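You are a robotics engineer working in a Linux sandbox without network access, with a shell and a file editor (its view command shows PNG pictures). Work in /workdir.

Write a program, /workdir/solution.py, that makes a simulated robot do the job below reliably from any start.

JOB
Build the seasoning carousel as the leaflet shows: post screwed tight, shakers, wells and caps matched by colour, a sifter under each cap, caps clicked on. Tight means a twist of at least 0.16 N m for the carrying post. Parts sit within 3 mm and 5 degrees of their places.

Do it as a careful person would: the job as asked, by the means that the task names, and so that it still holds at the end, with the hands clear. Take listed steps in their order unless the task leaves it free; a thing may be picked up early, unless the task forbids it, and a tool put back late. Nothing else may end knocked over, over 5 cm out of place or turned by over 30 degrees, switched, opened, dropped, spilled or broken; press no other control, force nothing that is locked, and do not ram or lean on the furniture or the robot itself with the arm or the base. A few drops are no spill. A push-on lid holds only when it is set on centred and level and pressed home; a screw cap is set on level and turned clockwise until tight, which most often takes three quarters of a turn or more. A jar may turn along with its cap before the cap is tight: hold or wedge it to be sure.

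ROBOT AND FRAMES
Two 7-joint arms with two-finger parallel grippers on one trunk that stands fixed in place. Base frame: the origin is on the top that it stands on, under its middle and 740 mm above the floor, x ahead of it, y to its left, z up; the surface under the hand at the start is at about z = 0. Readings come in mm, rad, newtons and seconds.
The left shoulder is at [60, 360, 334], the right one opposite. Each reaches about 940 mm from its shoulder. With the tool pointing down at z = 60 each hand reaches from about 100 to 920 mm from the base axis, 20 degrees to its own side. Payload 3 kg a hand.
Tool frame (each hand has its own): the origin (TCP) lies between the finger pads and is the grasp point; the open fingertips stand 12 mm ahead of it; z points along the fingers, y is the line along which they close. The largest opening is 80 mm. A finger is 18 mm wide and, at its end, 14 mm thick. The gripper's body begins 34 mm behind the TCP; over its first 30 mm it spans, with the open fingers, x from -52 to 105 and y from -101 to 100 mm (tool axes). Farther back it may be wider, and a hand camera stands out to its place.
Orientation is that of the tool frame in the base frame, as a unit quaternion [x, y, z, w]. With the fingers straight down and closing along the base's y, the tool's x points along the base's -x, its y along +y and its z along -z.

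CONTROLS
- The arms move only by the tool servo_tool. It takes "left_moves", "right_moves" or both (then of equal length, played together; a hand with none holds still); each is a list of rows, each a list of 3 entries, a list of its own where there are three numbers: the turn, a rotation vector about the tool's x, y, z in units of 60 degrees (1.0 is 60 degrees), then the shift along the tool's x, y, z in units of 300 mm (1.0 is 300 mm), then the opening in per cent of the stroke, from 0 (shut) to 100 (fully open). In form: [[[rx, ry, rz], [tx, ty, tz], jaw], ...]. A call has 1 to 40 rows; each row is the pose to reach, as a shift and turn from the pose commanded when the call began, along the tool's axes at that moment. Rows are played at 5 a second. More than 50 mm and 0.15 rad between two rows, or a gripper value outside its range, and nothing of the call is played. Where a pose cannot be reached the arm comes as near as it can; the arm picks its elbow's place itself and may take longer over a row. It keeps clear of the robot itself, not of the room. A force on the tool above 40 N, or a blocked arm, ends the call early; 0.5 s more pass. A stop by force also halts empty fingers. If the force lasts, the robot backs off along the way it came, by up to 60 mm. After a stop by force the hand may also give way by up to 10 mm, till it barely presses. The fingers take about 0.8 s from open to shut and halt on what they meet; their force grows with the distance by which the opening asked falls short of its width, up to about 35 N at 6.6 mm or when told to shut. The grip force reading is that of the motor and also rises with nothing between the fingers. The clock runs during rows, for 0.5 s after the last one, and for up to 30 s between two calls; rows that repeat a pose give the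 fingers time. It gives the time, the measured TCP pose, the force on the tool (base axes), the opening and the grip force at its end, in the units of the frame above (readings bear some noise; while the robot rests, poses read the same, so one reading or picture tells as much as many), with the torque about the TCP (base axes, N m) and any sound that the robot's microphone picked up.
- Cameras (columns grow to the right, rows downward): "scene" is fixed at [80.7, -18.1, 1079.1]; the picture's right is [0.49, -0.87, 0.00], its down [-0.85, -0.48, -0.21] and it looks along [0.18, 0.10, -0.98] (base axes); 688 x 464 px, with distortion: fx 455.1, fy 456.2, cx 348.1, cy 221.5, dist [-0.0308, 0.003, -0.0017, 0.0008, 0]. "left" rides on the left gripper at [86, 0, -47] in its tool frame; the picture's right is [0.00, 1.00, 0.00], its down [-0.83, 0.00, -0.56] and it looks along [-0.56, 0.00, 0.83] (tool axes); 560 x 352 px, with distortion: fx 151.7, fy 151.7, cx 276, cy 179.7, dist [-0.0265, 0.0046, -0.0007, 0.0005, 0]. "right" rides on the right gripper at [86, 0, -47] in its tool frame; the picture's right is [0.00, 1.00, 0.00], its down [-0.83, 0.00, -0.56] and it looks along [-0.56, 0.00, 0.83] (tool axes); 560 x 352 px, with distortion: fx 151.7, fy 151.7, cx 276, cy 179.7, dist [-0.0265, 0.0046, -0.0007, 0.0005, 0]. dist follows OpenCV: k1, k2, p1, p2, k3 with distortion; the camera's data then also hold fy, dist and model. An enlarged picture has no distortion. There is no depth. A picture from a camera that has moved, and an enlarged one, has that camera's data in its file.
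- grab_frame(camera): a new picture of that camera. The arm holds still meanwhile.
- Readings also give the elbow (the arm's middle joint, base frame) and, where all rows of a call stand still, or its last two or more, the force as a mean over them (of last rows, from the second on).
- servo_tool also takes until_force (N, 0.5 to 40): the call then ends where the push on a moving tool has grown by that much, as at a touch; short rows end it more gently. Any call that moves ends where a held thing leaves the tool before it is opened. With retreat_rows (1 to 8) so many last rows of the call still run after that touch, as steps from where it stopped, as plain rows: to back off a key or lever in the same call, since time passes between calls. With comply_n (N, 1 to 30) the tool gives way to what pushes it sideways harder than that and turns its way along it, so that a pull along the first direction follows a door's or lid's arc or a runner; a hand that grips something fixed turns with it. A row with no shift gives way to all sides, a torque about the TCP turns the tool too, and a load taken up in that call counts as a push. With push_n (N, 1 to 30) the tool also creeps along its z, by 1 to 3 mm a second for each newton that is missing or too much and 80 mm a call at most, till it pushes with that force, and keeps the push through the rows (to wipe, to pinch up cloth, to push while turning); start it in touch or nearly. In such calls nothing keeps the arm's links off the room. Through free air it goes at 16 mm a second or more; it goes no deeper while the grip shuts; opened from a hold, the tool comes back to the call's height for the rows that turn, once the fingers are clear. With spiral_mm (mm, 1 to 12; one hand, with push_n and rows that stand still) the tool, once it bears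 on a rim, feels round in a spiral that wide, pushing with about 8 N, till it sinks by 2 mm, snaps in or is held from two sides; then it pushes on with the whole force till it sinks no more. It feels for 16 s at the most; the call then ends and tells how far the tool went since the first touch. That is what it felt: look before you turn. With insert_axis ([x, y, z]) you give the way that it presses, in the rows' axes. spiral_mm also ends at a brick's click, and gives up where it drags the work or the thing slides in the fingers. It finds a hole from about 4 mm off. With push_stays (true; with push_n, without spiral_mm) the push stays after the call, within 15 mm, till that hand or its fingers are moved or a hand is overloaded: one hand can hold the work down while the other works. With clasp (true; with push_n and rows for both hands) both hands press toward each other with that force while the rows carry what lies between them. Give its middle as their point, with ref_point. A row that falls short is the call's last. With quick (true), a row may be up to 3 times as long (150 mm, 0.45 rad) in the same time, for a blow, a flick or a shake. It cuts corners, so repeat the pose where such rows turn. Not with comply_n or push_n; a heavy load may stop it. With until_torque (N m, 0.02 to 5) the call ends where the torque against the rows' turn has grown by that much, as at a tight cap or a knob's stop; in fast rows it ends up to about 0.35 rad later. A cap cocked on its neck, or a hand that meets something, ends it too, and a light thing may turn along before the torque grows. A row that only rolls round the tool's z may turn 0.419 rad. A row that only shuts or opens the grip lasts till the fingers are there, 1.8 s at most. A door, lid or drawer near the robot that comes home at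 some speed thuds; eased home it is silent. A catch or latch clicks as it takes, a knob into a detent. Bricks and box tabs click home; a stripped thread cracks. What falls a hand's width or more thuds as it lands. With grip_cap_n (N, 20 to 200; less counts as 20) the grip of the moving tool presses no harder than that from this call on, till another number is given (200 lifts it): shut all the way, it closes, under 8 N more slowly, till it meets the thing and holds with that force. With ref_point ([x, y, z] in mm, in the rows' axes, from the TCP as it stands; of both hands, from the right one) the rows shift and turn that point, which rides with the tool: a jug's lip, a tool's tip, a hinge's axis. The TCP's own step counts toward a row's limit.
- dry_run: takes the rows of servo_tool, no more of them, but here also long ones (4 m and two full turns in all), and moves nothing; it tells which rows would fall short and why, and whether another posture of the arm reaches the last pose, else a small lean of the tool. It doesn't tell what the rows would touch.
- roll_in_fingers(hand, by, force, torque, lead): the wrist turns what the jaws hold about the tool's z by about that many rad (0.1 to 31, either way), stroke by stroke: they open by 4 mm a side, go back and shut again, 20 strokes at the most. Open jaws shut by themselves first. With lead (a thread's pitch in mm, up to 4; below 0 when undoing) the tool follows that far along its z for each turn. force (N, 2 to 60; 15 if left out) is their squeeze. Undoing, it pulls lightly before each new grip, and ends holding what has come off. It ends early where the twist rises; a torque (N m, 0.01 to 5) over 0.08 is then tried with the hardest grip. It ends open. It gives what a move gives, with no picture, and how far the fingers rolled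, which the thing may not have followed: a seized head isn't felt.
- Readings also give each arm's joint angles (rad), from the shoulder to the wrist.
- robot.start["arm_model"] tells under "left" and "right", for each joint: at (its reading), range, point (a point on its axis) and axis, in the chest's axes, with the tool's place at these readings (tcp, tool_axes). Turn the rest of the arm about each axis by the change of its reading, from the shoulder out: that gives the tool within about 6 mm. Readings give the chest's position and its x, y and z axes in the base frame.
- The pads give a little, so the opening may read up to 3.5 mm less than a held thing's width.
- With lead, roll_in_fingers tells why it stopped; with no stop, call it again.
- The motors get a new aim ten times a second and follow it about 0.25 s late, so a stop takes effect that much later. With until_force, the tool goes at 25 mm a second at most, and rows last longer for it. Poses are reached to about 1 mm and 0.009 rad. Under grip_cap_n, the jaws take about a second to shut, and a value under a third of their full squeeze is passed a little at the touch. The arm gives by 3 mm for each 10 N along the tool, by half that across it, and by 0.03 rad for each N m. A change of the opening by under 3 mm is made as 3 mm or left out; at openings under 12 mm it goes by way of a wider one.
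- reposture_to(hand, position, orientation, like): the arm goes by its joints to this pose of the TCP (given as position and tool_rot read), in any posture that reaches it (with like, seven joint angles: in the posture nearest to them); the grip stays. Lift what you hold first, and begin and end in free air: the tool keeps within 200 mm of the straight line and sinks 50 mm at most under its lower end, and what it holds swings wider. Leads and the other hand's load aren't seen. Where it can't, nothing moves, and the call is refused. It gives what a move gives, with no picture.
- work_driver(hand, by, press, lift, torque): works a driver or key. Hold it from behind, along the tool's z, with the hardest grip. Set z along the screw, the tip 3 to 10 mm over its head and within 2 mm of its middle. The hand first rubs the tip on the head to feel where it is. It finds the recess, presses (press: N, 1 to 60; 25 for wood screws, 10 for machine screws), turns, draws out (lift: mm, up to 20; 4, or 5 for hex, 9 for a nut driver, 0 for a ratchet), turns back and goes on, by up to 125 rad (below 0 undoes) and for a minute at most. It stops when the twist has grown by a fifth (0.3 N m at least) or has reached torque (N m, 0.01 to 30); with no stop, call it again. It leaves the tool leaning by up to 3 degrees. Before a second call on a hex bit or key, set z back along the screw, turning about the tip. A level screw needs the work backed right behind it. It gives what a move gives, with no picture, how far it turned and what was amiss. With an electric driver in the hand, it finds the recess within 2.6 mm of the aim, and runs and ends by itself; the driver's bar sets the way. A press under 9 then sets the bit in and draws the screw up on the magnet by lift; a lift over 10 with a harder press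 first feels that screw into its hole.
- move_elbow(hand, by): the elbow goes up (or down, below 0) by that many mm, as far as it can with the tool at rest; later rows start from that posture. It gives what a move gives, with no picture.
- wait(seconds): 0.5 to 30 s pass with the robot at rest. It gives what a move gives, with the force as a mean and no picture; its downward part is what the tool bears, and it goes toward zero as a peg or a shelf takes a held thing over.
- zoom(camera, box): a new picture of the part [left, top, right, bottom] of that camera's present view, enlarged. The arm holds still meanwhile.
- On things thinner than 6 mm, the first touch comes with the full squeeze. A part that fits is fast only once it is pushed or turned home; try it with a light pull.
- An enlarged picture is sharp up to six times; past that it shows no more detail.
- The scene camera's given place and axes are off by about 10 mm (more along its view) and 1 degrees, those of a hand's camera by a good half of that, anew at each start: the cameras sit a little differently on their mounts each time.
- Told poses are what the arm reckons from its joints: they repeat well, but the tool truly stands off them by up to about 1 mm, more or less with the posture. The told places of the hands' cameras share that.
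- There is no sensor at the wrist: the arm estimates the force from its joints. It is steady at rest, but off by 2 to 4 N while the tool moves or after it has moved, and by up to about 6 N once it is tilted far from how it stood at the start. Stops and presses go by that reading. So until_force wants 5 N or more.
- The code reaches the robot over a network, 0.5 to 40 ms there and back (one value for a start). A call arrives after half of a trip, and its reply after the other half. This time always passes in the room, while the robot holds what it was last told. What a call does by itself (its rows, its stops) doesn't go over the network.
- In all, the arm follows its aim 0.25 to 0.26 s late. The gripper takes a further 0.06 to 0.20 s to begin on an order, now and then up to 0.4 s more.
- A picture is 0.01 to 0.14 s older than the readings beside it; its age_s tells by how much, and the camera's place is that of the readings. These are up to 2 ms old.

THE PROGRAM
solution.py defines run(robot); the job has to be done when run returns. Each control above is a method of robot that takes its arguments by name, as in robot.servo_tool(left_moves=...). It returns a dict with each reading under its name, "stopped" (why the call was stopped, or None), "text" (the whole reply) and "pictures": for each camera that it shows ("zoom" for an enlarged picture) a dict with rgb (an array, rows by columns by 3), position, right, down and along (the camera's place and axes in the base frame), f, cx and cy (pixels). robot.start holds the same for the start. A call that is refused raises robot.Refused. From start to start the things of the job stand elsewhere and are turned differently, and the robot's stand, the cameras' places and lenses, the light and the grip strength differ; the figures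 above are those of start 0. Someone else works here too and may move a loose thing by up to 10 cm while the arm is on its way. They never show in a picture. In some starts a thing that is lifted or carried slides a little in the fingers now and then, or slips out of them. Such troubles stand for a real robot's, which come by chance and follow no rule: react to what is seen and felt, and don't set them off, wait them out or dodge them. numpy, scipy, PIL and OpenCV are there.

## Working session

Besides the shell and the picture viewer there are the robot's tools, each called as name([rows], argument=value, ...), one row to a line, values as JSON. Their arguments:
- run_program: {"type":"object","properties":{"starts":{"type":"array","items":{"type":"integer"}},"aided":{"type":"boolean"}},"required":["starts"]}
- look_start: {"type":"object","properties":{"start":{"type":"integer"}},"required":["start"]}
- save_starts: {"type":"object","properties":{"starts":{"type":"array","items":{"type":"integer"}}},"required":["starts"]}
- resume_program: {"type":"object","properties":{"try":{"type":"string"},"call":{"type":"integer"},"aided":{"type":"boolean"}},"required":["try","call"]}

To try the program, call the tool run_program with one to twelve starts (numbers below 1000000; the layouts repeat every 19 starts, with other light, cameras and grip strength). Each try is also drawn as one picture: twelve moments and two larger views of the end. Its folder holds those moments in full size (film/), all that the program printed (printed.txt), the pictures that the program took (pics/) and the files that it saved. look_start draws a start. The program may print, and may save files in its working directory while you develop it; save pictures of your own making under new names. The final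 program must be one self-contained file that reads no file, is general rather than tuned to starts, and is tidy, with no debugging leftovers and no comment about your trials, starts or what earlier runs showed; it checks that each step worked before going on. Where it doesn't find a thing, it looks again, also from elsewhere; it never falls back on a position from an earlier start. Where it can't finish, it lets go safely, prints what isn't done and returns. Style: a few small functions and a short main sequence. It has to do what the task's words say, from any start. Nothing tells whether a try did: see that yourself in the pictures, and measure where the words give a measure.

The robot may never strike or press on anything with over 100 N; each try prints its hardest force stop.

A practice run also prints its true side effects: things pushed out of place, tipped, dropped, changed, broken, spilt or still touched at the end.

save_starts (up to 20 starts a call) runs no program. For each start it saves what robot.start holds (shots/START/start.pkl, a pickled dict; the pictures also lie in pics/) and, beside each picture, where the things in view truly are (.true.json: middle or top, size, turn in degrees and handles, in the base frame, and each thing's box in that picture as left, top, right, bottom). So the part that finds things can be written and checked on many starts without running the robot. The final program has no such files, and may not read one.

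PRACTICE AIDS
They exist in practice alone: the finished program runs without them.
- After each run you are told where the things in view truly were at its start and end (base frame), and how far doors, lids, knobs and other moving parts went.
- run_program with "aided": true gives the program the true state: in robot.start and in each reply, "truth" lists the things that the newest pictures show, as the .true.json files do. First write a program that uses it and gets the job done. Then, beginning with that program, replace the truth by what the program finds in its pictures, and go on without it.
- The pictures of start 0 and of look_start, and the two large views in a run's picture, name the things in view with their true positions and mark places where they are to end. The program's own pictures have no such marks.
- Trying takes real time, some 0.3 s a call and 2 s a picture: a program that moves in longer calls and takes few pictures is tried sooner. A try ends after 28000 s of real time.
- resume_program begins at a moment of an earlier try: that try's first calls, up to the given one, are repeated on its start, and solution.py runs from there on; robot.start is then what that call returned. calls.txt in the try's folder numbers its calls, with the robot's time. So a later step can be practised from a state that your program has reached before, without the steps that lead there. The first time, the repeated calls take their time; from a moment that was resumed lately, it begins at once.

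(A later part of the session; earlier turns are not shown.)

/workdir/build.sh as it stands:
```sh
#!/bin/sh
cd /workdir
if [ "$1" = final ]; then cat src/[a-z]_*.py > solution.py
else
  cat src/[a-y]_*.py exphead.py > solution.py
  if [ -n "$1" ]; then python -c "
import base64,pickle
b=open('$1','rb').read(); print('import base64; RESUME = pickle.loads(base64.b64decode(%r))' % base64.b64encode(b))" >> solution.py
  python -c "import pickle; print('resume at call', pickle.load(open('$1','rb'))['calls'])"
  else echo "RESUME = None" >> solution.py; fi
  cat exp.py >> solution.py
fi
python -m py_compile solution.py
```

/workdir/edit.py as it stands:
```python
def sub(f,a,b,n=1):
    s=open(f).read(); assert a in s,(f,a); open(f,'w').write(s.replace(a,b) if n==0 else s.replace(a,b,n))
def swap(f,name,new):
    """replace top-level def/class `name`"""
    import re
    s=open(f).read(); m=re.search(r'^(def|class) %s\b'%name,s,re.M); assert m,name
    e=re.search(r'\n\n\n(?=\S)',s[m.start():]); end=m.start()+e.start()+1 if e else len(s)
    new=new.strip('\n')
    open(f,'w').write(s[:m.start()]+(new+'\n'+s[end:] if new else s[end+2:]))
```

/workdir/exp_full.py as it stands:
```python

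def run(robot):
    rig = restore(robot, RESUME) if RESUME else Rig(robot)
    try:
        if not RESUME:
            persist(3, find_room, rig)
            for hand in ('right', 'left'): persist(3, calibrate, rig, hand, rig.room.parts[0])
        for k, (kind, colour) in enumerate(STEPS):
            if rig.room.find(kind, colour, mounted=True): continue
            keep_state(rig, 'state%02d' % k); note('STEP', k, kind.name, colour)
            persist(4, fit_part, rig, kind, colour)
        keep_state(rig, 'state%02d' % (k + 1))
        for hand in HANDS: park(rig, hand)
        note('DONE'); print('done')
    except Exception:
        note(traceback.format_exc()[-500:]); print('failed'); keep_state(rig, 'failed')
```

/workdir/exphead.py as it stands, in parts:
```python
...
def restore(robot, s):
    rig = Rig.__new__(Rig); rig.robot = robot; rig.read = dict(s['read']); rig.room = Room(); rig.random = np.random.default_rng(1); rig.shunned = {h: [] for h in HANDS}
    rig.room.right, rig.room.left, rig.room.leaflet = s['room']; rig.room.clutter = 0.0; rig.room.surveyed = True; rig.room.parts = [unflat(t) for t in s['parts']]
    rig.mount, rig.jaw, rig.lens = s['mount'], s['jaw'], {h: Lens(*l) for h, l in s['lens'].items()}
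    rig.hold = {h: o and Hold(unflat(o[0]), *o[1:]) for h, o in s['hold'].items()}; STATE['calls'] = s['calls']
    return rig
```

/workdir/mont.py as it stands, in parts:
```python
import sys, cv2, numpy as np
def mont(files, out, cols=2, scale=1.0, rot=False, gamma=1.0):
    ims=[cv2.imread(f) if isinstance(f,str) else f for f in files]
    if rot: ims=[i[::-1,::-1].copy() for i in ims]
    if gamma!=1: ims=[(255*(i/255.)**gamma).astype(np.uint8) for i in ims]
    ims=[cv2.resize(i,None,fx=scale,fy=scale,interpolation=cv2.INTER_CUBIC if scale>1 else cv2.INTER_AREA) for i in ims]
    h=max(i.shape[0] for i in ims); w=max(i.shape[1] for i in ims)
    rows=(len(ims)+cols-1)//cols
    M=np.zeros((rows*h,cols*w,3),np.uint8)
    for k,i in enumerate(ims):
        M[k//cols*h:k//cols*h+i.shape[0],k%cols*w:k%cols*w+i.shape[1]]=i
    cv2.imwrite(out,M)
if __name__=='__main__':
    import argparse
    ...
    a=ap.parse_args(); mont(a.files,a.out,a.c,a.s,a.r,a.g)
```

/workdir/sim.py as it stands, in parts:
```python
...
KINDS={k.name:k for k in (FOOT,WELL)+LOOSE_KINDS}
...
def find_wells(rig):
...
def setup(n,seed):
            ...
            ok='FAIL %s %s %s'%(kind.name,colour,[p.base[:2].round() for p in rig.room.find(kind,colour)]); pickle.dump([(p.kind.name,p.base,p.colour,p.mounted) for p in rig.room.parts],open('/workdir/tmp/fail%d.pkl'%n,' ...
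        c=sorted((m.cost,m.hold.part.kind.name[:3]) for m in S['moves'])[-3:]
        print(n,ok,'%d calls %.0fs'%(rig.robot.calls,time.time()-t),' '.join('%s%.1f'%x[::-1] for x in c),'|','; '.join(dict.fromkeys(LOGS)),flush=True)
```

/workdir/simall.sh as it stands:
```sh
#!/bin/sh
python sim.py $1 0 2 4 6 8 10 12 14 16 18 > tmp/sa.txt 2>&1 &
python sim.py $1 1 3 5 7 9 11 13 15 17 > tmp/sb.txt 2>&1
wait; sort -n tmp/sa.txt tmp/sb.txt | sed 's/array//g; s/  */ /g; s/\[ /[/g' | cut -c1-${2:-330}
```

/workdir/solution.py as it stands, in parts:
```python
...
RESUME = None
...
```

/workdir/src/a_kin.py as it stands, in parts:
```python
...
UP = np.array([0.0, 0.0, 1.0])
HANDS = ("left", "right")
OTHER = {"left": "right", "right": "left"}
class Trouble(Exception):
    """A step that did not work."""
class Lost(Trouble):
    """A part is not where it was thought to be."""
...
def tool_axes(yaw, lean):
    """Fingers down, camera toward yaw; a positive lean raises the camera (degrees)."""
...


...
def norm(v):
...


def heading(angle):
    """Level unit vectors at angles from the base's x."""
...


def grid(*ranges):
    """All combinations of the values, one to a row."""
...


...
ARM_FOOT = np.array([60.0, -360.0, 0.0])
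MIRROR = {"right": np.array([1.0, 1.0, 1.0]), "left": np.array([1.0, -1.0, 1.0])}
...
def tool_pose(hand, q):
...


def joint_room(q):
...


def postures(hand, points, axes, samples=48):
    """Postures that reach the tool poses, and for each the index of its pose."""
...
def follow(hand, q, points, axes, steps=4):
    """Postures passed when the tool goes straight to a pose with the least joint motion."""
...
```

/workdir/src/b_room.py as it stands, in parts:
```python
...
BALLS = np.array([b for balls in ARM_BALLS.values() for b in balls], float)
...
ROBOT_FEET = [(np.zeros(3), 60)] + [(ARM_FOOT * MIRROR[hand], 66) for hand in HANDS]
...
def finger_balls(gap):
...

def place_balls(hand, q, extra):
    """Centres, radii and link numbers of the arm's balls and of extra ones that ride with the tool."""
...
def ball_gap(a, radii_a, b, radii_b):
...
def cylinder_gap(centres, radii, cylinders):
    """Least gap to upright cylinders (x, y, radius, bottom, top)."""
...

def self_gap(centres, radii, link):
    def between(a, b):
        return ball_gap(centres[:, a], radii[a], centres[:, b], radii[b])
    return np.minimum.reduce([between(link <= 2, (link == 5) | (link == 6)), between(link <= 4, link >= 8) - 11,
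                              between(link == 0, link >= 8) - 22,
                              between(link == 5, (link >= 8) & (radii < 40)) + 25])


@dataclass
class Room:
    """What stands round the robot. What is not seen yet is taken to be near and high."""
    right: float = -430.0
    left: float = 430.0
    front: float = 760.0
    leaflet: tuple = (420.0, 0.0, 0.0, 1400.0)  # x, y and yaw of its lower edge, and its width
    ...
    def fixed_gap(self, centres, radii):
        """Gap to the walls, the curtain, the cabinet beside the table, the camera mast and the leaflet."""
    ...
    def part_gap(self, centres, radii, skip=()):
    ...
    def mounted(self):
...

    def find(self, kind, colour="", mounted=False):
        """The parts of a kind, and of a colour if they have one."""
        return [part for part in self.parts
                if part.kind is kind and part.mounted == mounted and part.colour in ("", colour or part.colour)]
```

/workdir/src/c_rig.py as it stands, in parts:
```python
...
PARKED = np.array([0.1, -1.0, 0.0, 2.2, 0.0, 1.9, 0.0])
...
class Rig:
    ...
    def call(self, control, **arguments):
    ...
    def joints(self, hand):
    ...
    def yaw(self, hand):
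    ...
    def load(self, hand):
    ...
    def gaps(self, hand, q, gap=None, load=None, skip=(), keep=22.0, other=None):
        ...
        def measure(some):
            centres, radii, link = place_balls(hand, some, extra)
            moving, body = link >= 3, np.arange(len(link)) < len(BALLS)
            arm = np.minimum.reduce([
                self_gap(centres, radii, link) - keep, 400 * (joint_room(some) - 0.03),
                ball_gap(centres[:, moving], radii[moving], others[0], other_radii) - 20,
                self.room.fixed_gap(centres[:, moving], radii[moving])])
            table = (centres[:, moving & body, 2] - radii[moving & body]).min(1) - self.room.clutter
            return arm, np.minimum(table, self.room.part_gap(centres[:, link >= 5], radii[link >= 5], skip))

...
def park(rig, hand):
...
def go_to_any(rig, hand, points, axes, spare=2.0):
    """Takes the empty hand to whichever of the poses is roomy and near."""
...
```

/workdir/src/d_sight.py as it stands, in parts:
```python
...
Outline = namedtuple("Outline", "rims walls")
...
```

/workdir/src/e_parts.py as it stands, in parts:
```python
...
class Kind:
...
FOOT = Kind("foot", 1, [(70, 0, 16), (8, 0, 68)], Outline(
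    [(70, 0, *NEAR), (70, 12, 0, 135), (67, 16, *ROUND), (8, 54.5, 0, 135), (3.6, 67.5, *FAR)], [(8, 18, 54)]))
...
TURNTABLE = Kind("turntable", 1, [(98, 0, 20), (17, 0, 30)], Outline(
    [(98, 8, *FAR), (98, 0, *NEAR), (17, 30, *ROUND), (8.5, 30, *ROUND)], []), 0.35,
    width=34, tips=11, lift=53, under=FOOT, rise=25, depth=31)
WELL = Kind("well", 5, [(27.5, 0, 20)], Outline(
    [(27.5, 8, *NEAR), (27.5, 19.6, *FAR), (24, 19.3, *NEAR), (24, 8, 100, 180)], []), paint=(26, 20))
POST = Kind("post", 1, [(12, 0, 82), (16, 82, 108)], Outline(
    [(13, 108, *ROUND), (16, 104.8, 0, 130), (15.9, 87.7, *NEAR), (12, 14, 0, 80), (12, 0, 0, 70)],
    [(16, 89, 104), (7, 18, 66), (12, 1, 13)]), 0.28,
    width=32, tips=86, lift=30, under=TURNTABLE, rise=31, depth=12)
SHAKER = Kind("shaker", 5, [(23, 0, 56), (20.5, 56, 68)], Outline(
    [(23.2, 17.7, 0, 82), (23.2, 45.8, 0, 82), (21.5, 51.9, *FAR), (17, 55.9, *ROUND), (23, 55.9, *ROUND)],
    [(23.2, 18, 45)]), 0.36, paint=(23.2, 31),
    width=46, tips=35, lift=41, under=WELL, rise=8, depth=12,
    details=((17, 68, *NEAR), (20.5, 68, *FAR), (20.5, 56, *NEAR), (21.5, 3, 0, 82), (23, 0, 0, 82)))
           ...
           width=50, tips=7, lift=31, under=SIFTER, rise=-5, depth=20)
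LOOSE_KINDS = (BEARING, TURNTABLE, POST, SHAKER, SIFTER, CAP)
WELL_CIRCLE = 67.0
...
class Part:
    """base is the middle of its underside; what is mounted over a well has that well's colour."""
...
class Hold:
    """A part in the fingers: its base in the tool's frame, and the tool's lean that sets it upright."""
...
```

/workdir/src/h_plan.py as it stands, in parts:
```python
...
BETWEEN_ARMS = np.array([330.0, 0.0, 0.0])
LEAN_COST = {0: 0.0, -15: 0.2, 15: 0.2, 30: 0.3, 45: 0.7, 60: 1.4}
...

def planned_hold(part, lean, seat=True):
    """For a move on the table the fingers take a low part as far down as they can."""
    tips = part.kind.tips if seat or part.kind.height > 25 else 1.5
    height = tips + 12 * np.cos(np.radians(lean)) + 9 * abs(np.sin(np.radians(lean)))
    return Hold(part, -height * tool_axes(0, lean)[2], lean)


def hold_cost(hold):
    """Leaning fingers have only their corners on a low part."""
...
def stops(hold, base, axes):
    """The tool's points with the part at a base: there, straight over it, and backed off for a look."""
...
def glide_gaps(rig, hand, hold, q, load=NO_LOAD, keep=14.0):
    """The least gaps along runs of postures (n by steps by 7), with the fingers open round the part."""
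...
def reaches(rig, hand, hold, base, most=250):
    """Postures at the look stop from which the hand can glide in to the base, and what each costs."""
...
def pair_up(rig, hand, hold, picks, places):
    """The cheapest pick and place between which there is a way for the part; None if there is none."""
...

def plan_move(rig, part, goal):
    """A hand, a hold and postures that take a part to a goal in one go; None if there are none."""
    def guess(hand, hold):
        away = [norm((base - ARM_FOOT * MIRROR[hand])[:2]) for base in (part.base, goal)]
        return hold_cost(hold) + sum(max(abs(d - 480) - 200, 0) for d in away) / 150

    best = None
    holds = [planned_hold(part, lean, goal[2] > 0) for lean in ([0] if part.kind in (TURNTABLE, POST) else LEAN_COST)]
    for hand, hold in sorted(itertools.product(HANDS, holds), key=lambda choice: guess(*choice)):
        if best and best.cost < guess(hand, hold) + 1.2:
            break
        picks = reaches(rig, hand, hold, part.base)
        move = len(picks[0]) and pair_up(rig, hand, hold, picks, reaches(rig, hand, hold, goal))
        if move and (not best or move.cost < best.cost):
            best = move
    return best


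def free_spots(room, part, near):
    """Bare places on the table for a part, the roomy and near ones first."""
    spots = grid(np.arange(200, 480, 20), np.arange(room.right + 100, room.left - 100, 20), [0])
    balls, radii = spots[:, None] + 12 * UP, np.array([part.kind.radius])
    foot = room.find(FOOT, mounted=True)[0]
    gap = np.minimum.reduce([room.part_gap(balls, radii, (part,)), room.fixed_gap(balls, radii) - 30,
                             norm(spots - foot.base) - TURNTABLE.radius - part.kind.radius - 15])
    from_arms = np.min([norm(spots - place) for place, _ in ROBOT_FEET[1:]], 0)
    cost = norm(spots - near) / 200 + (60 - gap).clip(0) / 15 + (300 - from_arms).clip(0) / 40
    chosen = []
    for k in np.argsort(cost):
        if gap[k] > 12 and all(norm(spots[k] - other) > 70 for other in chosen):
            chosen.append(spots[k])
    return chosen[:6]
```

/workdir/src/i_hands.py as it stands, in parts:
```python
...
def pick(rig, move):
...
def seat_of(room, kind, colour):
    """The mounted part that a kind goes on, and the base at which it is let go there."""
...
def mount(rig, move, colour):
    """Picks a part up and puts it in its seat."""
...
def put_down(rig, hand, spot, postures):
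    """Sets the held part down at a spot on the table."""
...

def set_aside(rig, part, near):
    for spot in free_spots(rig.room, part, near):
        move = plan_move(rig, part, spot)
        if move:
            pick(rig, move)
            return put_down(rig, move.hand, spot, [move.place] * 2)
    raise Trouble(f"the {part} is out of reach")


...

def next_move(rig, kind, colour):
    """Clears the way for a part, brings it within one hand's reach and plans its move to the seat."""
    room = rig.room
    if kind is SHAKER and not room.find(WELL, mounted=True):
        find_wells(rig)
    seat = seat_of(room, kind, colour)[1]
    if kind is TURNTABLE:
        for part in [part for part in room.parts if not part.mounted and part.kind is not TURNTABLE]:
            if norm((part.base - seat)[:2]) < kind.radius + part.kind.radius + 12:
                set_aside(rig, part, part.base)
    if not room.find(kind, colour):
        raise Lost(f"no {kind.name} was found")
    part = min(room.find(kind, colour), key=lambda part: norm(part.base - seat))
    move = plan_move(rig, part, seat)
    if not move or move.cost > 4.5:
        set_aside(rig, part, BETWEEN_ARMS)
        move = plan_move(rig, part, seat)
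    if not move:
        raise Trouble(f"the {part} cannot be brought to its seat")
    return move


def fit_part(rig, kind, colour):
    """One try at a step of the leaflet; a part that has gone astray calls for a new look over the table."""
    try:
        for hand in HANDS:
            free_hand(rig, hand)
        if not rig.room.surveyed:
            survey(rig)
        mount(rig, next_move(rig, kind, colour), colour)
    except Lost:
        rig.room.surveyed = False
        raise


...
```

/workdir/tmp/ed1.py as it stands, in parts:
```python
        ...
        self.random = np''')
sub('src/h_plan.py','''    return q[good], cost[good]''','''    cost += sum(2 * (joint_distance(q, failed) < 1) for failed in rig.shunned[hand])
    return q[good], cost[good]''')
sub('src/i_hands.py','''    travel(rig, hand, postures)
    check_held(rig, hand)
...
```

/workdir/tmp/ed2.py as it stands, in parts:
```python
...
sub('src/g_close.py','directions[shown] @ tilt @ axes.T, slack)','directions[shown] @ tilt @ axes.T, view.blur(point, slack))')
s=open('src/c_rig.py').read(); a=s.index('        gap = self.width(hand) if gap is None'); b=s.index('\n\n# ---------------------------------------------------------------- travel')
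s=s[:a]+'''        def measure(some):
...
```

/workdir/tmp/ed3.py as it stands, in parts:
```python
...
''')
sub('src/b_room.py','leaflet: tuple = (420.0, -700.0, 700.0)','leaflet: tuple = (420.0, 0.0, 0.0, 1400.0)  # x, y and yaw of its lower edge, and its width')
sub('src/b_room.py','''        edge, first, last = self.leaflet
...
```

```bash
cd /workdir && python - <<'E'
import pickle, numpy as np
L=pickle.load(open('tmp/layouts.pkl','rb'))
P=lambda k,x,y,c='':(k,np.array([x,y,0.]),c,False)
C=['blue','yellow','red','black','green']
L[7]['parts'].append(P('bearing',342,-229))
def mk(b,t,po,sh,si,ca): return [P('bearing',*b),P('turntable',*t),P('post',*po)]+[P('shaker',*p,c) for p,c in zip(sh,C)]+[P('sifter',*p) for p in si]+[P('cap',*p,c) for p,c in zip(ca,C)]
L[9]['parts']=L[9]['parts'][:1]+mk((306,-612),(426,-457),(413,-612),[(344,81),(424,227),(316,-74),(345,182),(296,10)],[(168,-181),(203,-21),(114,58),(135,138),(239,101)],[(119,-508),(217,-331),(283,-416),(188,-685),(209,-504)])
caps=[p[1][:2].round() for p in L[11]['parts'] if p[0]=='cap']; print(caps)
while len(caps)<5: caps.append((230,-290))
L[11]['parts']=L[11]['parts'][:1]+mk((333,-211),(452,-29),(411,-228),[(395,385),(291,618),(309,305),(340,537),(332,426)],[(186,263),(244,376),(117,459),(154,566),(167,637)],caps)
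pickle.dump(L,open('tmp/layouts.pkl','wb'))
E
cat > tmp/ed5.py <<'E'
import sys; sys.path[:0]=['.']
from edit import *
sub('src/e_parts.py','LOOSE_KINDS = ','''CAROUSEL = Kind("carousel", 1, [(98, 0, 45), (92, 45, 111), (16, 111, 164)], Outline([], []))
LOOSE_KINDS = ''')
sub('src/b_room.py','''    def find(self''','''    def loose(self):
        return [part for part in self.parts if not part.mounted]

    @contextmanager
    def supposing(self, parts):
        """For planning: the room as it would be with these parts."""
        real, self.parts = self.parts, parts
        try:
            yield
        finally:
            self.parts = real

    def find(self''')
swap('src/h_plan.py','plan_move','''
def grips(part, goal):
    """The (likely cost, hand, hold) to take a part to a goal with, the cheapest first."""
    def guess(hand, hold):
        away = [norm((base - ARM_FOOT * MIRROR[hand])[:2]) for base in (part.base, goal)]
        return hold_cost(hold) + sum(max(abs(d - 480) - 200, 0) for d in away) / 150

    holds = [planned_hold(part, lean, goal[2] > 0) for lean in ([0] if part.kind in (TURNTABLE, POST) else LEAN_COST)]
    return sorted([(guess(hand, hold), hand, hold) for hand in HANDS for hold in holds], key=lambda grip: grip[0])


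def plan_move(rig, part, goal):
    """A hand, a hold and postures that take a part to a goal in one go; None if there are none."""
    best = None
    for guess, hand, hold in grips(part, goal):
        if best and best.cost < guess + 1.2:
            break
        picks = reaches(rig, hand, hold, part.base)
        move = len(picks[0]) and pair_up(rig, hand, hold, picks, reaches(rig, hand, hold, goal))
        if move and (not best or move.cost < best.cost):
            best = move
    return best


def can_take(rig, part, among, most=np.inf):
    """Whether a hand could get at a part among other parts, at no more than some cost."""
    with rig.room.supposing(among):
        return any((reaches(rig, hand, hold, part.base)[1] + hold_cost(hold) < most).any()
                   for _, hand, hold in grips(part, part.base))


def hemmed_in(rig, part):
    """Whether a part stands in the carousel's place, or will be hard to get at beside it."""
    carousel = Part(CAROUSEL, rig.room.find(FOOT, mounted=True)[0].base)
    gap = norm((part.base - carousel.base)[:2]) - CAROUSEL.radius - part.kind.radius
    return gap < 12 or gap < 130 and not can_take(rig, part, [carousel], 2.5)


def blockers(rig, part):
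    """The loose parts that have to go before a hand can get at a part."""
    near = sorted((other for other in rig.room.loose() if other is not part),
                  key=lambda other: norm(other.base - part.base) - other.kind.radius - other.kind.height)
    for count in range(4):
        if can_take(rig, part, rig.room.mounted() + near[count:]):
            return near[:count]
    raise Trouble(f"the {part} is out of reach")
''')
swap('src/h_plan.py','free_spots','''
def free_spots(room, part, near):
    """Bare places on the table for a part, the roomy and near ones first."""
    spots = grid(np.arange(180, 540, 20), np.arange(room.right + 100, room.left - 100, 20), [0])
    balls, radii = spots[:, None] + 12 * UP, np.array([part.kind.radius])
    foot = room.find(FOOT, mounted=True)[0]
    gap = np.minimum.reduce([room.part_gap(balls, radii, (part,)), room.fixed_gap(balls, radii) - 30,
                             norm(spots - foot.base) - CAROUSEL.radius - part.kind.radius - 15])
    from_arms = np.min([norm(spots - place) for place, _ in ROBOT_FEET[1:]], 0)
    cost = norm(spots - near) / 200 + (60 - gap).clip(0) / 15 + (300 - from_arms).clip(0) / 40
    chosen = []
    for k in np.argsort(cost):
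        if gap[k] > 12 and all(norm(spots[k] - other) > 70 for other in chosen + [part.base]):
            chosen.append(spots[k])
    return chosen[:8]
''')
swap('src/i_hands.py','set_aside','''
def set_aside(rig, part, near, depth=2):
    """Moves a part to a bare place, and before it the parts that are in the way."""
    for other in blockers(rig, part) if depth else []:
        set_aside(rig, other, other.base, depth - 1)
    for spot in free_spots(rig.room, part, near):
        move = plan_move(rig, part, spot)
        if move:
            pick(rig, move)
            return put_down(rig, move.hand, spot, [move.place] * 2)
    raise Trouble(f"the {part} cannot be set aside")
''')
swap('src/i_hands.py','next_move','''
def make_room(rig):
    """Moves the parts that the carousel would cover or hem in, the tall ones first."""
    for part in sorted(rig.room.loose(), key=lambda part: -part.kind.height):
        if part.kind is not TURNTABLE and hemmed_in(rig, part):
            set_aside(rig, part, (part.base + BETWEEN_ARMS) / 2)


def next_move(rig, kind, colour):
    """Plans a part's move to its seat; where that is awkward, the part is first brought nearer."""
    seat = seat_of(rig.room, kind, colour)[1]
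    if not rig.room.find(kind, colour):
        raise Lost(f"no {kind.name} was found")
    part = min(rig.room.find(kind, colour), key=lambda part: norm(part.base - seat))
    move = plan_move(rig, part, seat)
    if not move or move.cost > 4.5 and norm(part.base - BETWEEN_ARMS) > 200:
        set_aside(rig, part, BETWEEN_ARMS)
        move = plan_move(rig, part, seat)
    if not move:
        raise Trouble(f"the {part} cannot be brought to its seat")
    return move
''')
sub('src/i_hands.py','''        mount(rig, next_move(''','''        if kind is TURNTABLE:
            make_room(rig)
        if kind is SHAKER and not rig.room.find(WELL, mounted=True):
            find_wells(rig)
        mount(rig, next_move(''')
E
python tmp/ed5.py; time timeout 570 ./simall.sh 0 420
```

```text
[array([219.,  37.]), array([124., 173.]), array([306., 307.]), array([ 178., -103.]), array([ 134., -178.])]
0 ok 348 calls 63s sif2.8 cap2.8 sif3.2 | aside sifter [188 260]>[220 28]; aside sifter [164 458]>[340 -12]
1 FAIL cap green [([114., -462.])] 331 calls 57s bea2.6 cap2.6 tur3.0 | aside yellow cap [181 -323]>[440 152]; aside sifter [299 -87]>[480 252]; !! the green cap is out of reach
2 FAIL turntable [([520., -500.])] 103 calls 21s tur0.9 cap1.4 bea2.4 | aside red shaker [411 -161]>[300 140]; aside yellow cap [135 -230]>[420 260]; aside turntable [414 -428]>[360 -480]; !! the turntable cannot be brought to its seat; aside turntable [360 -480]>[520 -500]; aside turntable [520 -500]>[360 -480]
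3 ok 353 calls 74s cap2.3 cap2.4 sha2.4 | aside sifter [211 341]>[320 -184]; aside sifter [166 266]>[420 -224]; aside sifter [188 463]>[360 -4]
4 FAIL sifter black [([189., 590.]), ([107., 475.])] 210 calls 46s sif2.4 sif3.3 sha3.6 | aside red shaker [353 311]>[320 -196]; aside sifter [156 217]>[240 -136]; !! the sifter is out of reach
5 FAIL sifter red [([263., 636.]), ([127., 449.]), ([360., -204.])] 187 calls 32s sif2.0 bea2.1 sha2.5 | aside sifter [160 231]>[360 -204]; !! the sifter is out of reach
6 FAIL sifter red [([288., 419.]), ([170., 321.]), ([264., 488.])] 199 calls 44s sha1.9 bea2.2 sif2.5 | aside red shaker [349 148]>[420 332]; aside sifter [110 54]>[220 -128]; !! the sifter is out of reach
7 ok 361 calls 80s bea2.3 sif2.7 sif3.2 | aside yellow cap [165 203]>[320 -200]; aside sifter [163 283]>[400 -280]; aside sifter [148 535]>[340 0]
8 ok 328 calls 76s cap2.6 sif3.5 sif4.3 | aside sifter [144 261]>[320 -200]
9 ok 340 calls 83s sif3.3 cap3.5 cap3.9 | aside yellow cap [217 -331]>[280 -592]; aside sifter [168 -181]>[180 -92]; !! no clear way for the right arm
10 FAIL turntable [([435., -29.])] 66 calls 27s sha1.1 bea2.1 sif3.2 | aside red shaker [302 322]>[240 -20]; aside green shaker [305 394]>[380 520]; aside sifter [181 379]>[340 -180]; !! the sifter is out of reach
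11 FAIL sifter red [([117., 459.]), ([154., 566.]), ([167., 637.])] 230 calls 52s sif2.2 bea2.4 sha2.6 | aside red shaker [309 305]>[280 -72]; aside red cap [306 307]>[320 -172]; aside sifter [186 263]>[300 8]; !! the sifter is out of reach
12 ok 360 calls 91s sif2.2 cap3.0 sha3.0 | aside sifter [220 309]>[340 -204]; aside sifter [145 248]>[360 -304]; aside sifter [131 511]>[320 -4]
13 FAIL sifter yellow [([257., 80.]), ([96., -49.]), ([111., 136.]), ([108., 36.])] 200 calls 58s cap2.9 cap3.2 tur3.2 | aside red shaker [297 -98]>[260 -16]; aside red cap [199 -340]>[260 -596]; aside yellow cap [144 -261]>[180 -16]; !! the sifter is out of reach
14 FAIL turntable [([392., -126.])] 18 calls 23s bea2.4 | !! the sifter is out of reach
15 FAIL cap blue [([108., -478.])] 232 calls 59s sif2.5 sif2.7 sif3.2 | aside sifter [173 317]>[340 92]; !! the blue cap is out of reach
16 ok 362 calls 95s sif2.2 sif2.4 bea2.4 | aside yellow cap [182 154]>[280 -132]; aside sifter [229 303]>[260 -12]; aside sifter [141 225]>[500 -192]; aside sifter [166 464]>[340 -12]
17 FAIL cap blue [([143., -443.])] 238 calls 61s sif2.1 bea2.4 sif2.6 | aside sifter [183 -51]>[320 100]; aside sifter [101 59]>[340 80]; !! the blue cap is out of reach
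18 FAIL sifter red [([187., 523.]), ([140., 447.]), ([400., -292.])] 227 calls 59s bea2.3 sif2.7 sha3.2 | aside red shaker [330 309]>[320 -212]; aside yellow cap [182 164]>[520 -232]; aside sifter [161 245]>[400 -292]; !! the sifter is out of reach
real	9m17.426s
user	17m3.350s
sys	1m11.367s
```

```bash
cd /workdir && cat > exp.py <<'E'

def run(robot):
    import re
    rig = restore(robot, RESUME); rig.room.leaflet = (520., 330., 0.08, 470.)
    R = np.random.default_rng(3); out = []; hand = 'left'; foot = ARM_FOOT * MIRROR[hand]
    park(rig, 'right')
    for k in range(60):
        if len(out) > 520: break
        az = R.uniform(-1.6, 1.7); lean = R.choice([-15, 0, 0, 15, 30, 45, 60])
        yaws = np.degrees(az) + (180 if lean > 0 else 0 if lean < 0 else R.choice([0, 90, 180, 270])) + R.uniform(-50, 50, 6)
        p = foot + R.uniform(190, 240) * heading(np.array(az)) + 130 * UP
        try: go_to_any(rig, hand, np.tile(p, (6, 1)), tool_axes(yaws, lean))
        except Trouble: continue
        for j in range(14):
            goal = foot + R.uniform(60, 110) * heading(np.array(az + R.uniform(-.4, .4))) + R.uniform(15, 90) * UP
            axes = tool_axes(rig.yaw(hand) + R.uniform(-20, 20), lean + R.uniform(-5, 5))
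            rig.jaw[hand] = 52
            rows = rig.rows(hand, goal, axes, 1.0)
            r = rig.call('dry_run', left_moves=rows)
            out.append((rig.joints(hand), goal, axes, len(rows), r['text']))
        rig.jaw[hand] = 80
        pickle.dump(out, open('probe.pkl', 'wb'))
E
./build.sh runs/022_start8/surveyed.pkl; cp exp_full.py exp.py
```

```text
resume at call 101
```

resume_program(try="022_start8", call=101)

```text
start 8: the program ran to its end; ended at 357 s after 653 calls; force stops 0; side effects: none; picture: runs/023_start8/film.png
truly, at the start (base frame, mm): thrust bearing middle [314.0, -239.0, 5.0], turned -55.0 degrees; turntable middle [380.0, -25.0, 15.0], turned -70.0 degrees; salt shaker middle [400.0, 504.0, 34.0], turned -118.0 degrees; sifter middle [147.0, 261.0, 8.0], turned -113.0 degrees; sugar shaker middle [311.0, 665.0, 34.0], turned -95.0 degrees; sifter middle [322.0, 348.0, 8.0], turned -124.0 degrees; chilli shaker middle [432.0, 294.0, 34.0], turned -89.0 degrees; sifter middle [192.0, 461.0, 8.0], turned -89.0 degrees; pepper shaker middle [287.0, 590.0, 34.0], turned -85.0 degrees; sifter middle [217.0, 530.0, 8.0], turned -101.0 degrees; cumin shaker middle [318.0, 440.0, 34.0], turned -111.0 degrees; carrying post middle [459.0, -207.0, 54.0], turned -88.0 degrees; shaker cap middle [104.0, -80.0, 11.0], turned -83.0 degrees; shaker cap middle [138.0, 132.0, 11.0], turned -109.0 degrees; shaker cap middle [159.0, 48.0, 11.0], turned -73.0 degrees; shaker cap middle [124.0, -210.0, 11.0], turned -78.0 degrees
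truly, at the end (base frame, mm): thrust bearing middle [314.0, -239.0, 5.0], turned -55.0 degrees; turntable middle [380.0, -25.0, 15.0], turned -70.0 degrees; salt shaker middle [400.0, 504.0, 34.0], turned -118.0 degrees; sifter middle [147.0, 261.0, 8.0], turned -113.0 degrees; sugar shaker middle [311.0, 665.0, 34.0], turned -95.0 degrees; sifter middle [322.0, 348.0, 8.0], turned -124.0 degrees; chilli shaker middle [432.0, 294.0, 34.0], turned -89.0 degrees; sifter middle [192.0, 461.0, 8.0], turned -89.0 degrees; pepper shaker middle [287.0, 590.0, 34.0], turned -85.0 degrees; sifter middle [217.0, 530.0, 8.0], turned -101.0 degrees; cumin shaker middle [318.0, 440.0, 34.0], turned -111.0 degrees; sifter middle [130.0, 558.0, 8.0], turned -121.0 degrees; carrying post middle [459.0, -207.0, 54.0], turned -88.0 degrees; shaker cap middle [104.0, -80.0, 11.0], turned -83.0 degrees; shaker cap middle [138.0, 132.0, 11.0], turned -109.0 degrees; shaker cap middle [159.0, 48.0, 11.0], turned -73.0 degrees
```

```bash
cd /workdir && cat > tmp/t9.py <<'E'
import sys; sys.path[:0]=['.','tmp']
from dev import *
import re,collections
D=pickle.load(open('runs/023_start8/probe.pkl','rb')); print(len(D)); print(D[0][4][:600])
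why=collections.Counter(); B=[]
for q,goal,axes,n,text in D:
    m=re.search(r'row (\d+): ([^;]*);',text)
    if not m: why['ok']+=1; k=n+1; w='ok'
    else: k=int(m.group(1)); w=m.group(2); why[w]+=1
    run=follow('left',q[None],goal[None],axes[None],n)[0]
    B.append((w,k,run))
print(why); pickle.dump(B,open('tmp/B.pkl','wb'))
rows=[]
for w,k,run in B:
    if 'body' not in w or k<2: continue
    c,r,l=place_balls('left',run[k-1:k],finger_balls(52)); d=norm(c[0][:,None]-c[0][None])-r[:,None]-r
    g=lambda a,b: d[np.ix_(np.isin(l,a),np.isin(l,b))].min()
    rows.append([g([0],[8]),g([0],[9]),g([1,2],[8,9]),g([0,1,2],[5,6]),g([3,4],[8]),joint_room(run[k-1])])
rows=np.array(rows); print(np.percentile(rows,[0,5,25,50,75,95,100],axis=0))
print(np.percentile(rows[:,:4].min(1),[0,5,25,50,75,95,100]))
E
python tmp/t9.py
```

```text
532
left hand would fall short: row 9, 10, 11, 12, 13, 14, 15, 16, 17, 18, 19, 20, 21, 22, 23, 24, 25, 26, 27, 28, 29, 30, 31, 32, 33, 34, 35, 36, 37, 38, 39, 40 (row 9: the arm would meet the robot's body; short by 4.0 mm and 0.0 rad; no clear posture reaches the last pose from here)
Counter({"the arm would meet the robot's body": 428, 'joint 2, 4 at its end (1 is at the shoulder)': 67, 'joint 4, 7 at its end (1 is at the shoulder)': 14, 'joint 1, 2, 4 at its end (1 is at the shoulder)': 11, 'joint 4 at its end (1 is at the shoulder)': 6, 'ok': 3, 'joint 3, 4 at its end (1 is at the shoulder)': 1, 'joint 1, 4 at its end (1 is at the shoulder)': 1, 'joint 1, 2, 4, 7 at its end (1 is at the shoulder)': 1})
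[[ 11.97  10.52   1.32 -15.47 233.51  -0.12]
 [ 21.81  27.2   17.61   2.52 235.94  -0.07]
 [ 42.    43.07  31.18  10.88 238.9    0.05]
 [ 53.74  76.65  39.78  15.47 242.55   0.12]
 [ 62.52  91.26  46.46  74.3  291.96   0.16]
 [ 75.07 106.03  68.76  98.17 298.62   0.21]
 [ 81.56 114.49  80.01 108.52 298.7    0.29]]
[-15.47   2.52  10.65  15.17  31.97  44.86  48.88]
```

```bash
cd /workdir && cat > tmp/t10.py <<'E'
import sys; sys.path[:0]=['.','tmp']
from dev import *
from scipy.optimize import minimize, differential_evolution
B=pickle.load(open('tmp/B.pkl','rb'))
Q=np.array([run[k-2:k] for w,k,run in B if 'body' in w and k>=2 and joint_room(run[k-1])>0.02])
print(Q.shape)
c,r,l=place_balls('left',Q.reshape(-1,7),finger_balls(52)); c=c.reshape(len(Q),2,-1,3).mean(1)
d=norm(c[:,:,None]-c[:,None])-r[:,None]-r
ball=np.concatenate([BALLS,finger_balls(52)])
wr=d[:,l<=2][:,:,(l==5)|(l==6)].min((1,2))
H=np.flatnonzero(l>=8); A=np.flatnonzero(l<=2)
sel=np.flatnonzero(wr>35); print(len(sel))
import collections
G=collections.defaultdict(list)
for n in sel:
    s=d[n][np.ix_(A,H)]; i,j=np.unravel_index(s.argmin(),s.shape); b=ball[H[j]]
    G[(int(l[A[i]]),int(A[i]),(int(b[0]),abs(int(b[1])),int(b[2]),int(b[3])))].append(s.min())
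for k,v in sorted(G.items(),key=lambda x:(x[0][2],x[0][1])): print(k,len(v),np.percentile(v,[0,50,100]).round())
print('wrist-limited:'); G=collections.defaultdict(list); W=np.flatnonzero((l==5)|(l==6))
for n in np.flatnonzero(wr<=35):
    s=d[n][np.ix_(A,W)]; i,j=np.unravel_index(s.argmin(),s.shape); G[(int(l[A[i]]),int(l[W[j]]))].append((s.min(),d[n][np.ix_(A,H)].min()))
for k,v in G.items(): print(k,len(v),np.percentile(np.array(v)[:,0],[0,10,50,90,100]).round(),np.percentile(np.array(v)[:,1],[0,50,100]).round())
E
python tmp/t10.py
```

```text
(335, 2, 7)
113
(0, 6, (-3, 33, 5, 7)) 10 [19. 27. 40.]
(0, 1, (3, 33, 5, 7)) 26 [22. 34. 43.]
(0, 2, (3, 33, 5, 7)) 62 [25. 40. 50.]
(0, 3, (3, 33, 5, 7)) 11 [37. 45. 50.]
(0, 6, (3, 33, 5, 7)) 2 [13. 18. 24.]
(0, 3, (11, 92, -44, 9)) 1 [49. 49. 49.]
(0, 3, (90, 0, -69, 23)) 1 [32. 32. 32.]
wrist-limited:
(2, 6) 119 [-3.  4. 12. 16. 18.] [ 9. 36. 48.]
(2, 5) 7 [-3.  1. 21. 28. 29.] [38. 44. 51.]
(1, 6) 96 [-3.  7. 15. 18. 19.] [ 3. 39. 49.]
```

```bash
cd /workdir && cat >> tmp/t10.py <<'E'
print()
P,Ax=tool_pose('left',Q.mean(1)); rel=P-ARM_FOOT*MIRROR['left']
rad=norm(rel[:,:2]); az=np.degrees(np.arctan2(rel[:,1],rel[:,0]))
for n in sel[np.argsort(az[sel])][::4]:
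    u=-rel[n]*[1,1,0]/rad[n]
    print('az %4.0f rad %4.0f z %4.0f  inward in tool %s up %s'%(az[n],rad[n],rel[n,2],(u@Ax[n]).round(2),Ax[n][2].round(2)))
E
python tmp/t10.py | tail -30
```

```text
az  -38 rad  132 z   96  inward in tool [0.59 0.48 0.65] up [ 0.74  0.   -0.67]
az  -36 rad  132 z   47  inward in tool [0.44 0.51 0.74] up [ 0.86  0.   -0.51]
az  -31 rad  131 z   95  inward in tool [0.41 0.49 0.77] up [ 0.89 -0.   -0.46]
az  -25 rad  115 z  102  inward in tool [0.46 0.17 0.87] up [ 0.89  0.   -0.46]
az  -22 rad  141 z   83  inward in tool [0.37 0.64 0.67] up [ 0.87 -0.   -0.48]
az  -19 rad  132 z   66  inward in tool [0.44 0.51 0.74] up [ 0.86 -0.   -0.51]
az  -18 rad  138 z  111  inward in tool [0.41 0.61 0.68] up [ 0.86 -0.   -0.51]
az  -16 rad  139 z   78  inward in tool [0.38 0.62 0.69] up [ 0.88 -0.   -0.48]
az  -14 rad  153 z  103  inward in tool [ 0.27 -0.83  0.48] up [ 0.87 -0.   -0.49]
az  -11 rad  124 z   55  inward in tool [0.42 0.37 0.83] up [ 0.89  0.   -0.45]
az  -10 rad  115 z   76  inward in tool [0.47 0.2  0.86] up [ 0.87  0.   -0.48]
az   -9 rad  151 z   94  inward in tool [ 0.31 -0.81  0.5 ] up [ 0.85 -0.   -0.53]
az   -8 rad  113 z   96  inward in tool [0.51 0.2  0.83] up [ 0.85 -0.   -0.52]
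az   -4 rad  142 z   79  inward in tool [0.36 0.71 0.6 ] up [ 0.86  0.   -0.52]
az    2 rad  132 z   77  inward in tool [0.41 0.55 0.73] up [ 0.87  0.   -0.49]
az    4 rad  141 z  101  inward in tool [0.35 0.7  0.63] up [ 0.88  0.   -0.48]
az    5 rad  113 z   82  inward in tool [ 0.53 -0.11  0.84] up [ 0.85 -0.   -0.53]
az    9 rad  138 z   69  inward in tool [0.36 0.65 0.67] up [ 0.88  0.   -0.47]
az   15 rad  141 z   71  inward in tool [0.38 0.69 0.62] up [ 0.85 -0.   -0.52]
az   17 rad  121 z   74  inward in tool [0.43 0.44 0.79] up [ 0.88 -0.   -0.48]
az   21 rad  128 z   99  inward in tool [0.4  0.54 0.74] up [ 0.88 -0.   -0.47]
az   26 rad  121 z   65  inward in tool [0.46 0.46 0.76] up [ 0.86 -0.   -0.51]
az   60 rad  111 z   64  inward in tool [0.48 0.36 0.8 ] up [ 0.86  0.   -0.52]
az   65 rad  103 z   65  inward in tool [0.49 0.25 0.84] up [ 0.87  0.   -0.5 ]
az   74 rad  104 z   41  inward in tool [ 0.55 -0.09  0.83] up [ 0.84 -0.   -0.55]
az   84 rad  120 z   76  inward in tool [0.41 0.42 0.81] up [ 0.89 -0.   -0.45]
az   88 rad  129 z   91  inward in tool [0.39 0.6  0.7 ] up [ 0.87 -0.   -0.49]
az   91 rad  114 z   47  inward in tool [0.52 0.15 0.84] up [ 0.85 -0.   -0.53]
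az   99 rad  122 z   69  inward in tool [0.46 0.11 0.88] up [ 0.89  0.   -0.46]
```

```bash
cd /workdir && cat > tmp/t11.py <<'E'
import sys; sys.path[:0]=['.','tmp']
from dev import *
B=pickle.load(open('tmp/B.pkl','rb'))
Q=np.array([run[k-2:k].mean(0) for w,k,run in B if 'body' in w and k>=2 and joint_room(run[k-1])>0.02])
Q=np.r_[Q,[[1.22,0.29,-0.44,2.84,-2.47,-0.36,-0.27]]]
OK=np.concatenate([run[:max(k-2,0):2] for w,k,run in B]); OK=OK[joint_room(OK)>0.02]
c,r,l=place_balls('left',Q,finger_balls(52)); wr=ball_gap(c[:,l<=2],r[l<=2],c[:,(l==5)|(l==6)],r[(l==5)|(l==6)])
def parts(Q):
    P,Ax=tool_pose('left',Q); return P-ARM_FOOT*MIRROR['left'],Ax
def gap(p,Q):
    rel,Ax=parts(Q); x,y,z,R,cx=p
    pts=np.array([(sx*x,s*y,z) for s in np.linspace(-1,1,9) for sx in (-1,1)])
    w=rel[:,None]+pts@Ax.swapaxes(1,2)
    return (norm(w[...,:2]-[cx,0])-R).min(1)
sel=wr>30; print(sel.sum())
f=least_squares(lambda p:gap(p,Q[sel]),[5,60,0,100,0],loss='soft_l1'); print(f.x, np.percentile(gap(f.x,Q[sel]),[0,5,25,50,75,95,100]), gap(f.x,Q[-1:]))
print('allowed',np.percentile(gap(f.x,OK),[0,1,5]))
rel,Ax=parts(Q); az=np.degrees(np.arctan2(rel[:,1],rel[:,0])); g=gap(f.x,Q)
for a in range(-90,120,15):
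    m=(az>=a)&(az<a+15)
    if m.any(): print(a,(m&sel).sum(),g[m&sel].round()[:12],'| others min',g[m&~sel].min(initial=99).round())
print('wrist',np.percentile(wr[(~sel)&(g>8)],[0,10,50,90,100]))
E
python tmp/t11.py
```

```text
114
[ -0.    54.49 -19.22 123.52   4.91] [-8.27 -5.53 -2.35 -0.05  2.19  6.99 15.93] [0.49]
allowed [-8.47  2.41  9.77]
-90 0 [] | others min 42.0
-75 1 [0.] | others min 46.0
-45 9 [1. 3. 2. 2. 4. 4. 2. 3. 3.] | others min 16.0
-30 21 [ 1.  8.  3.  6.  2.  2.  0.  2.  1. -0.  1.  2.] | others min 29.0
-15 24 [ 7.  5.  3.  2. -3.  3. -2.  4. -0.  4. -1. -0.] | others min 28.0
0 19 [-2. -2. -4. -1.  2. -3.  0.  0. -1. -3. -1. -2.] | others min -6.0
15 13 [-0. -3. -1. -3. -5. -3. -1. -1. -2. -1. 13. -6.] | others min -5.0
30 1 [-2.] | others min 12.0
45 1 [-5.] | others min 14.0
60 9 [-4. -8. -8. -4. -3. -6. -5. -3. -4.] | others min 31.0
75 11 [ 4.  7. -4.  0.  4.  2.  6.  1. -6. -3. -5.] | others min 25.0
90 5 [14. 16. 13.  6. 16.] | others min -3.0
wrist [-2.75  5.44 13.5  17.08 19.4 ]
```

```bash
cd /workdir && cat > tmp/ed6.py <<'E'
import sys; sys.path[:0]=['.']
from edit import *
swap('src/b_room.py','self_gap','''
def self_gap(centres, radii, link):
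    def between(a, b):
        return ball_gap(centres[:, a], radii[a], centres[:, b], radii[b])
    return np.minimum.reduce([
        between(link <= 2, (link == 5) | (link == 6)) - 2, between((link >= 1) & (link <= 4), link >= 8) - 11,
        between(link == 0, link >= 8) + 8, between(link == 5, (link >= 8) & (radii < 40)) + 25])


def column_gap(points, axes):
    """The controller keeps a bar across the gripper well away from the columns that the arms stand on."""
    bar = points[:, None] + np.array([(0, y, -19) for y in (-54, 0, 54)]) @ axes.swapaxes(1, 2)
    return cylinder_gap(bar, 41, [(ARM_FOOT[0] + 5, side * ARM_FOOT[1], 66, 0, 200) for side in (1, -1)])
''')
sub('src/c_rig.py','''                self_gap(centres, radii, link) - keep, 400 * (joint_room(some) - 0.03),
''','''                np.minimum(self_gap(centres, radii, link), column_gap(*tool_pose(hand, some))) - keep,
                400 * (joint_room(some) - 0.03),
''')
swap('src/h_plan.py','planned_hold','''
def planned_hold(part, lean, seat=True):
    """For a move on the table the fingers take a low part as far down as they can."""
    tips = part.kind.tips if seat or part.kind.height > 25 else 1.5
    sin, cos = np.sin(np.radians(lean)), np.cos(np.radians(lean))
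    ahead, below = max(10 * sin - 8 * cos, 0), tips + 12 * cos + 9 * abs(sin)
    return Hold(part, np.array([ahead, 0, -below]) @ tool_axes(0, lean), lean)
''')
E
python tmp/ed6.py; sed -i 's/^        c=sorted((m.cost/        c=sorted((m.cost/' sim.py; cat > tmp/why.py <<'E'
import sys; sys.path[:0]=['.','tmp']
import sim
from sim import *
def why(rig,part,base,seat=True):
    for _,hand,hold in sorted(grips(part,UP*seat),key=lambda g:(g[1],g[2].lean)):
        axes=tool_axes(np.arange(0,360,7.5),hold.lean); grip,over,back=stops(hold,base,axes)
        q,index=postures(hand,grip,axes,24)
        if not len(q): continue
        arm,parts=glide_gaps(rig,hand,hold,q[:,None]); k=np.minimum(arm-1,parts-2).argmax()
        c,r,l=place_balls(hand,q[k:k+1],finger_balls(part.kind.width+10)); m=l>=3
        o,orr,_=place_balls(OTHER[hand],PARKED[None],finger_balls(80))
        R=reaches(rig,hand,hold,base)
        print(hand,hold.lean,'yaw',index[k]*7.5,'arm %.0f parts %.0f'%(arm[k],parts[k]),'self %.0f col %.0f other %.0f fixed %.0f joint %.2f'%(self_gap(c,r,l)[0]-14,column_gap(*tool_pose(hand,q[k:k+1]))[0]-14,ball_gap(c[:,m],r[m],o[0],orr)[0]-20,rig.room.fixed_gap(c[:,m],r[m])[0],joint_room(q[k])),'good',((arm>1)&(parts>2)).sum(),'reach',len(R[0]),R[1].min(initial=9).round(1))
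def failed(n):
    rig=setup(n,0); rig.room.parts=[Part(KINDS[t[0]],*t[1:]) for t in pickle.load(open('tmp/fail%d.pkl'%n,'rb'))]; return rig
if __name__=='__main__':
    rig=failed(int(sys.argv[1])); part=min(rig.room.loose(),key=lambda p:norm(p.base[:2]-[float(sys.argv[2]),float(sys.argv[3])])); print(part,part.base)
    why(rig,part,part.base,False) if len(sys.argv)<5 else why(rig,part,seat_of(rig.room,part.kind,part.colour or sys.argv[4])[1])
E
python tmp/why.py 2 520 -500 x; python tmp/why.py 5 127 449; python tmp/why.py 14 153 283;  python tmp/why.py 13 96 -49
```

```text
turntable [ 520. -500.   -0.]
left 0 yaw 0.0 arm 38 parts 11 self 38 col 134 other 67 fixed 41 joint 1.07 good 264 reach 238 0.2
right 0 yaw 0.0 arm 29 parts 11 self 40 col 134 other 313 fixed 116 joint 0.10 good 852 reach 0 9.0
sifter [127. 449.   0.]
left -15 yaw 52.5 arm -8 parts 36 self -1 col -8 other 612 fixed 233 joint 0.01 good 0 reach 0 9.0
left 0 yaw 75.0 arm -18 parts 48 self -17 col -18 other 607 fixed 230 joint 0.01 good 0 reach 0 9.0
left 15 yaw 270.0 arm -27 parts 46 self -24 col -27 other 606 fixed 192 joint 0.17 good 0 reach 0 9.0
left 30 yaw 262.5 arm -18 parts 31 self -18 col -15 other 626 fixed 135 joint 0.13 good 0 reach 0 9.0
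left 45 yaw 247.5 arm -0 parts 13 self -0 col 2 other 455 fixed 173 joint 0.13 good 0 reach 0 9.0
left 60 yaw 210.0 arm -1 parts -6 self 20 col -1 other 356 fixed 171 joint 0.30 good 0 reach 0 9.0
right -15 yaw 270.0 arm -56 parts 36 self 63 col -37 other -56 fixed 34 joint 0.39 good 0 reach 0 9.0
right 15 yaw 90.0 arm -60 parts 46 self 60 col -37 other -60 fixed 14 joint 0.45 good 0 reach 0 9.0
right 30 yaw 157.5 arm -55 parts 31 self 17 col -55 other -50 fixed 68 joint 0.07 good 0 reach 0 9.0
right 45 yaw 150.0 arm -55 parts 13 self 27 col -55 other -52 fixed 24 joint 0.40 good 0 reach 0 9.0
right 60 yaw 142.5 arm -55 parts -6 self 35 col -55 other -54 fixed 67 joint 0.37 good 0 reach 0 9.0
sifter [151. 283.   0.]
left -15 yaw 315.0 arm -1 parts 25 self 7 col -1 other 343 fixed 107 joint 0.12 good 0 reach 0 9.0
left 0 yaw 300.0 arm -10 parts 34 self -9 col -10 other 343 fixed 112 joint 0.04 good 0 reach 0 9.0
left 15 yaw 105.0 arm -20 parts 32 self -20 col -19 other 300 fixed 89 joint 0.11 good 0 reach 0 9.0
left 30 yaw 112.5 arm -12 parts 16 self -12 col -7 other 288 fixed 97 joint 0.05 good 0 reach 0 9.0
left 45 yaw 150.0 arm 7 parts 8 self 7 col 9 other 275 fixed 9 joint 0.10 good 40 reach 25 2.2
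left 60 yaw 135.0 arm -7 parts -6 self 26 col 16 other 201 fixed -7 joint 0.31 good 0 reach 0 9.0
right -15 yaw 330.0 arm -7 parts 17 self 18 col -1 other -7 fixed 51 joint 0.92 good 0 reach 0 9.0
right 0 yaw 292.5 arm -20 parts 38 self 26 col -17 other -20 fixed -19 joint 0.92 good 0 reach 0 9.0
right 15 yaw 97.5 arm -26 parts 32 self 40 col -26 other -25 fixed 19 joint 0.23 good 0 reach 0 9.0
right 30 yaw 97.5 arm -22 parts 16 self 48 col -22 other -17 fixed 76 joint 0.34 good 0 reach 0 9.0
right 45 yaw 157.5 arm -2 parts 8 self 45 col 4 other -2 fixed 94 joint 0.83 good 0 reach 0 9.0
right 60 yaw 135.0 arm 16 parts -6 self 55 col 16 other 27 fixed 120 joint 0.57 good 0 reach 0 9.0
sifter [ 96. -49.   0.]
left -15 yaw 15.0 arm -11 parts 13 self 18 col 144 other 135 fixed -11 joint 0.40 good 0 reach 0 9.0
left 0 yaw 7.5 arm -24 parts 24 self 17 col 139 other 121 fixed -24 joint 0.43 good 0 reach 0 9.0
left 15 yaw 202.5 arm -23 parts 25 self 17 col 148 other 143 fixed -23 joint 0.23 good 0 reach 0 9.0
left 30 yaw 97.5 arm -17 parts 24 self 26 col 174 other 42 fixed -17 joint 0.21 good 0 reach 0 9.0
left 45 yaw 105.0 arm -6 parts 13 self 26 col 162 other 29 fixed -6 joint 0.20 good 0 reach 0 9.0
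left 60 yaw 105.0 arm -4 parts -6 self 63 col 156 other 5 fixed -4 joint 0.86 good 0 reach 0 9.0
right -15 yaw 15.0 arm -11 parts 13 self 48 col 144 other 209 fixed -11 joint 0.18 good 0 reach 0 9.0
right 0 yaw 7.5 arm -24 parts 24 self 48 col 139 other 209 fixed -24 joint 0.15 good 0 reach 0 9.0
right 15 yaw 202.5 arm -23 parts 25 self 55 col 148 other 207 fixed -23 joint 0.20 good 0 reach 0 9.0
right 30 yaw 97.5 arm -17 parts 24 self 1 col 174 other 257 fixed -17 joint 0.17 good 0 reach 0 9.0
right 45 yaw 105.0 arm -6 parts -1 self 20 col 162 other 282 fixed -6 joint 0.05 good 0 reach 0 9.0
right 60 yaw 172.5 arm 11 parts -6 self 52 col 138 other 213 fixed 11 joint 0.48 good 0 reach 0 9.0
```

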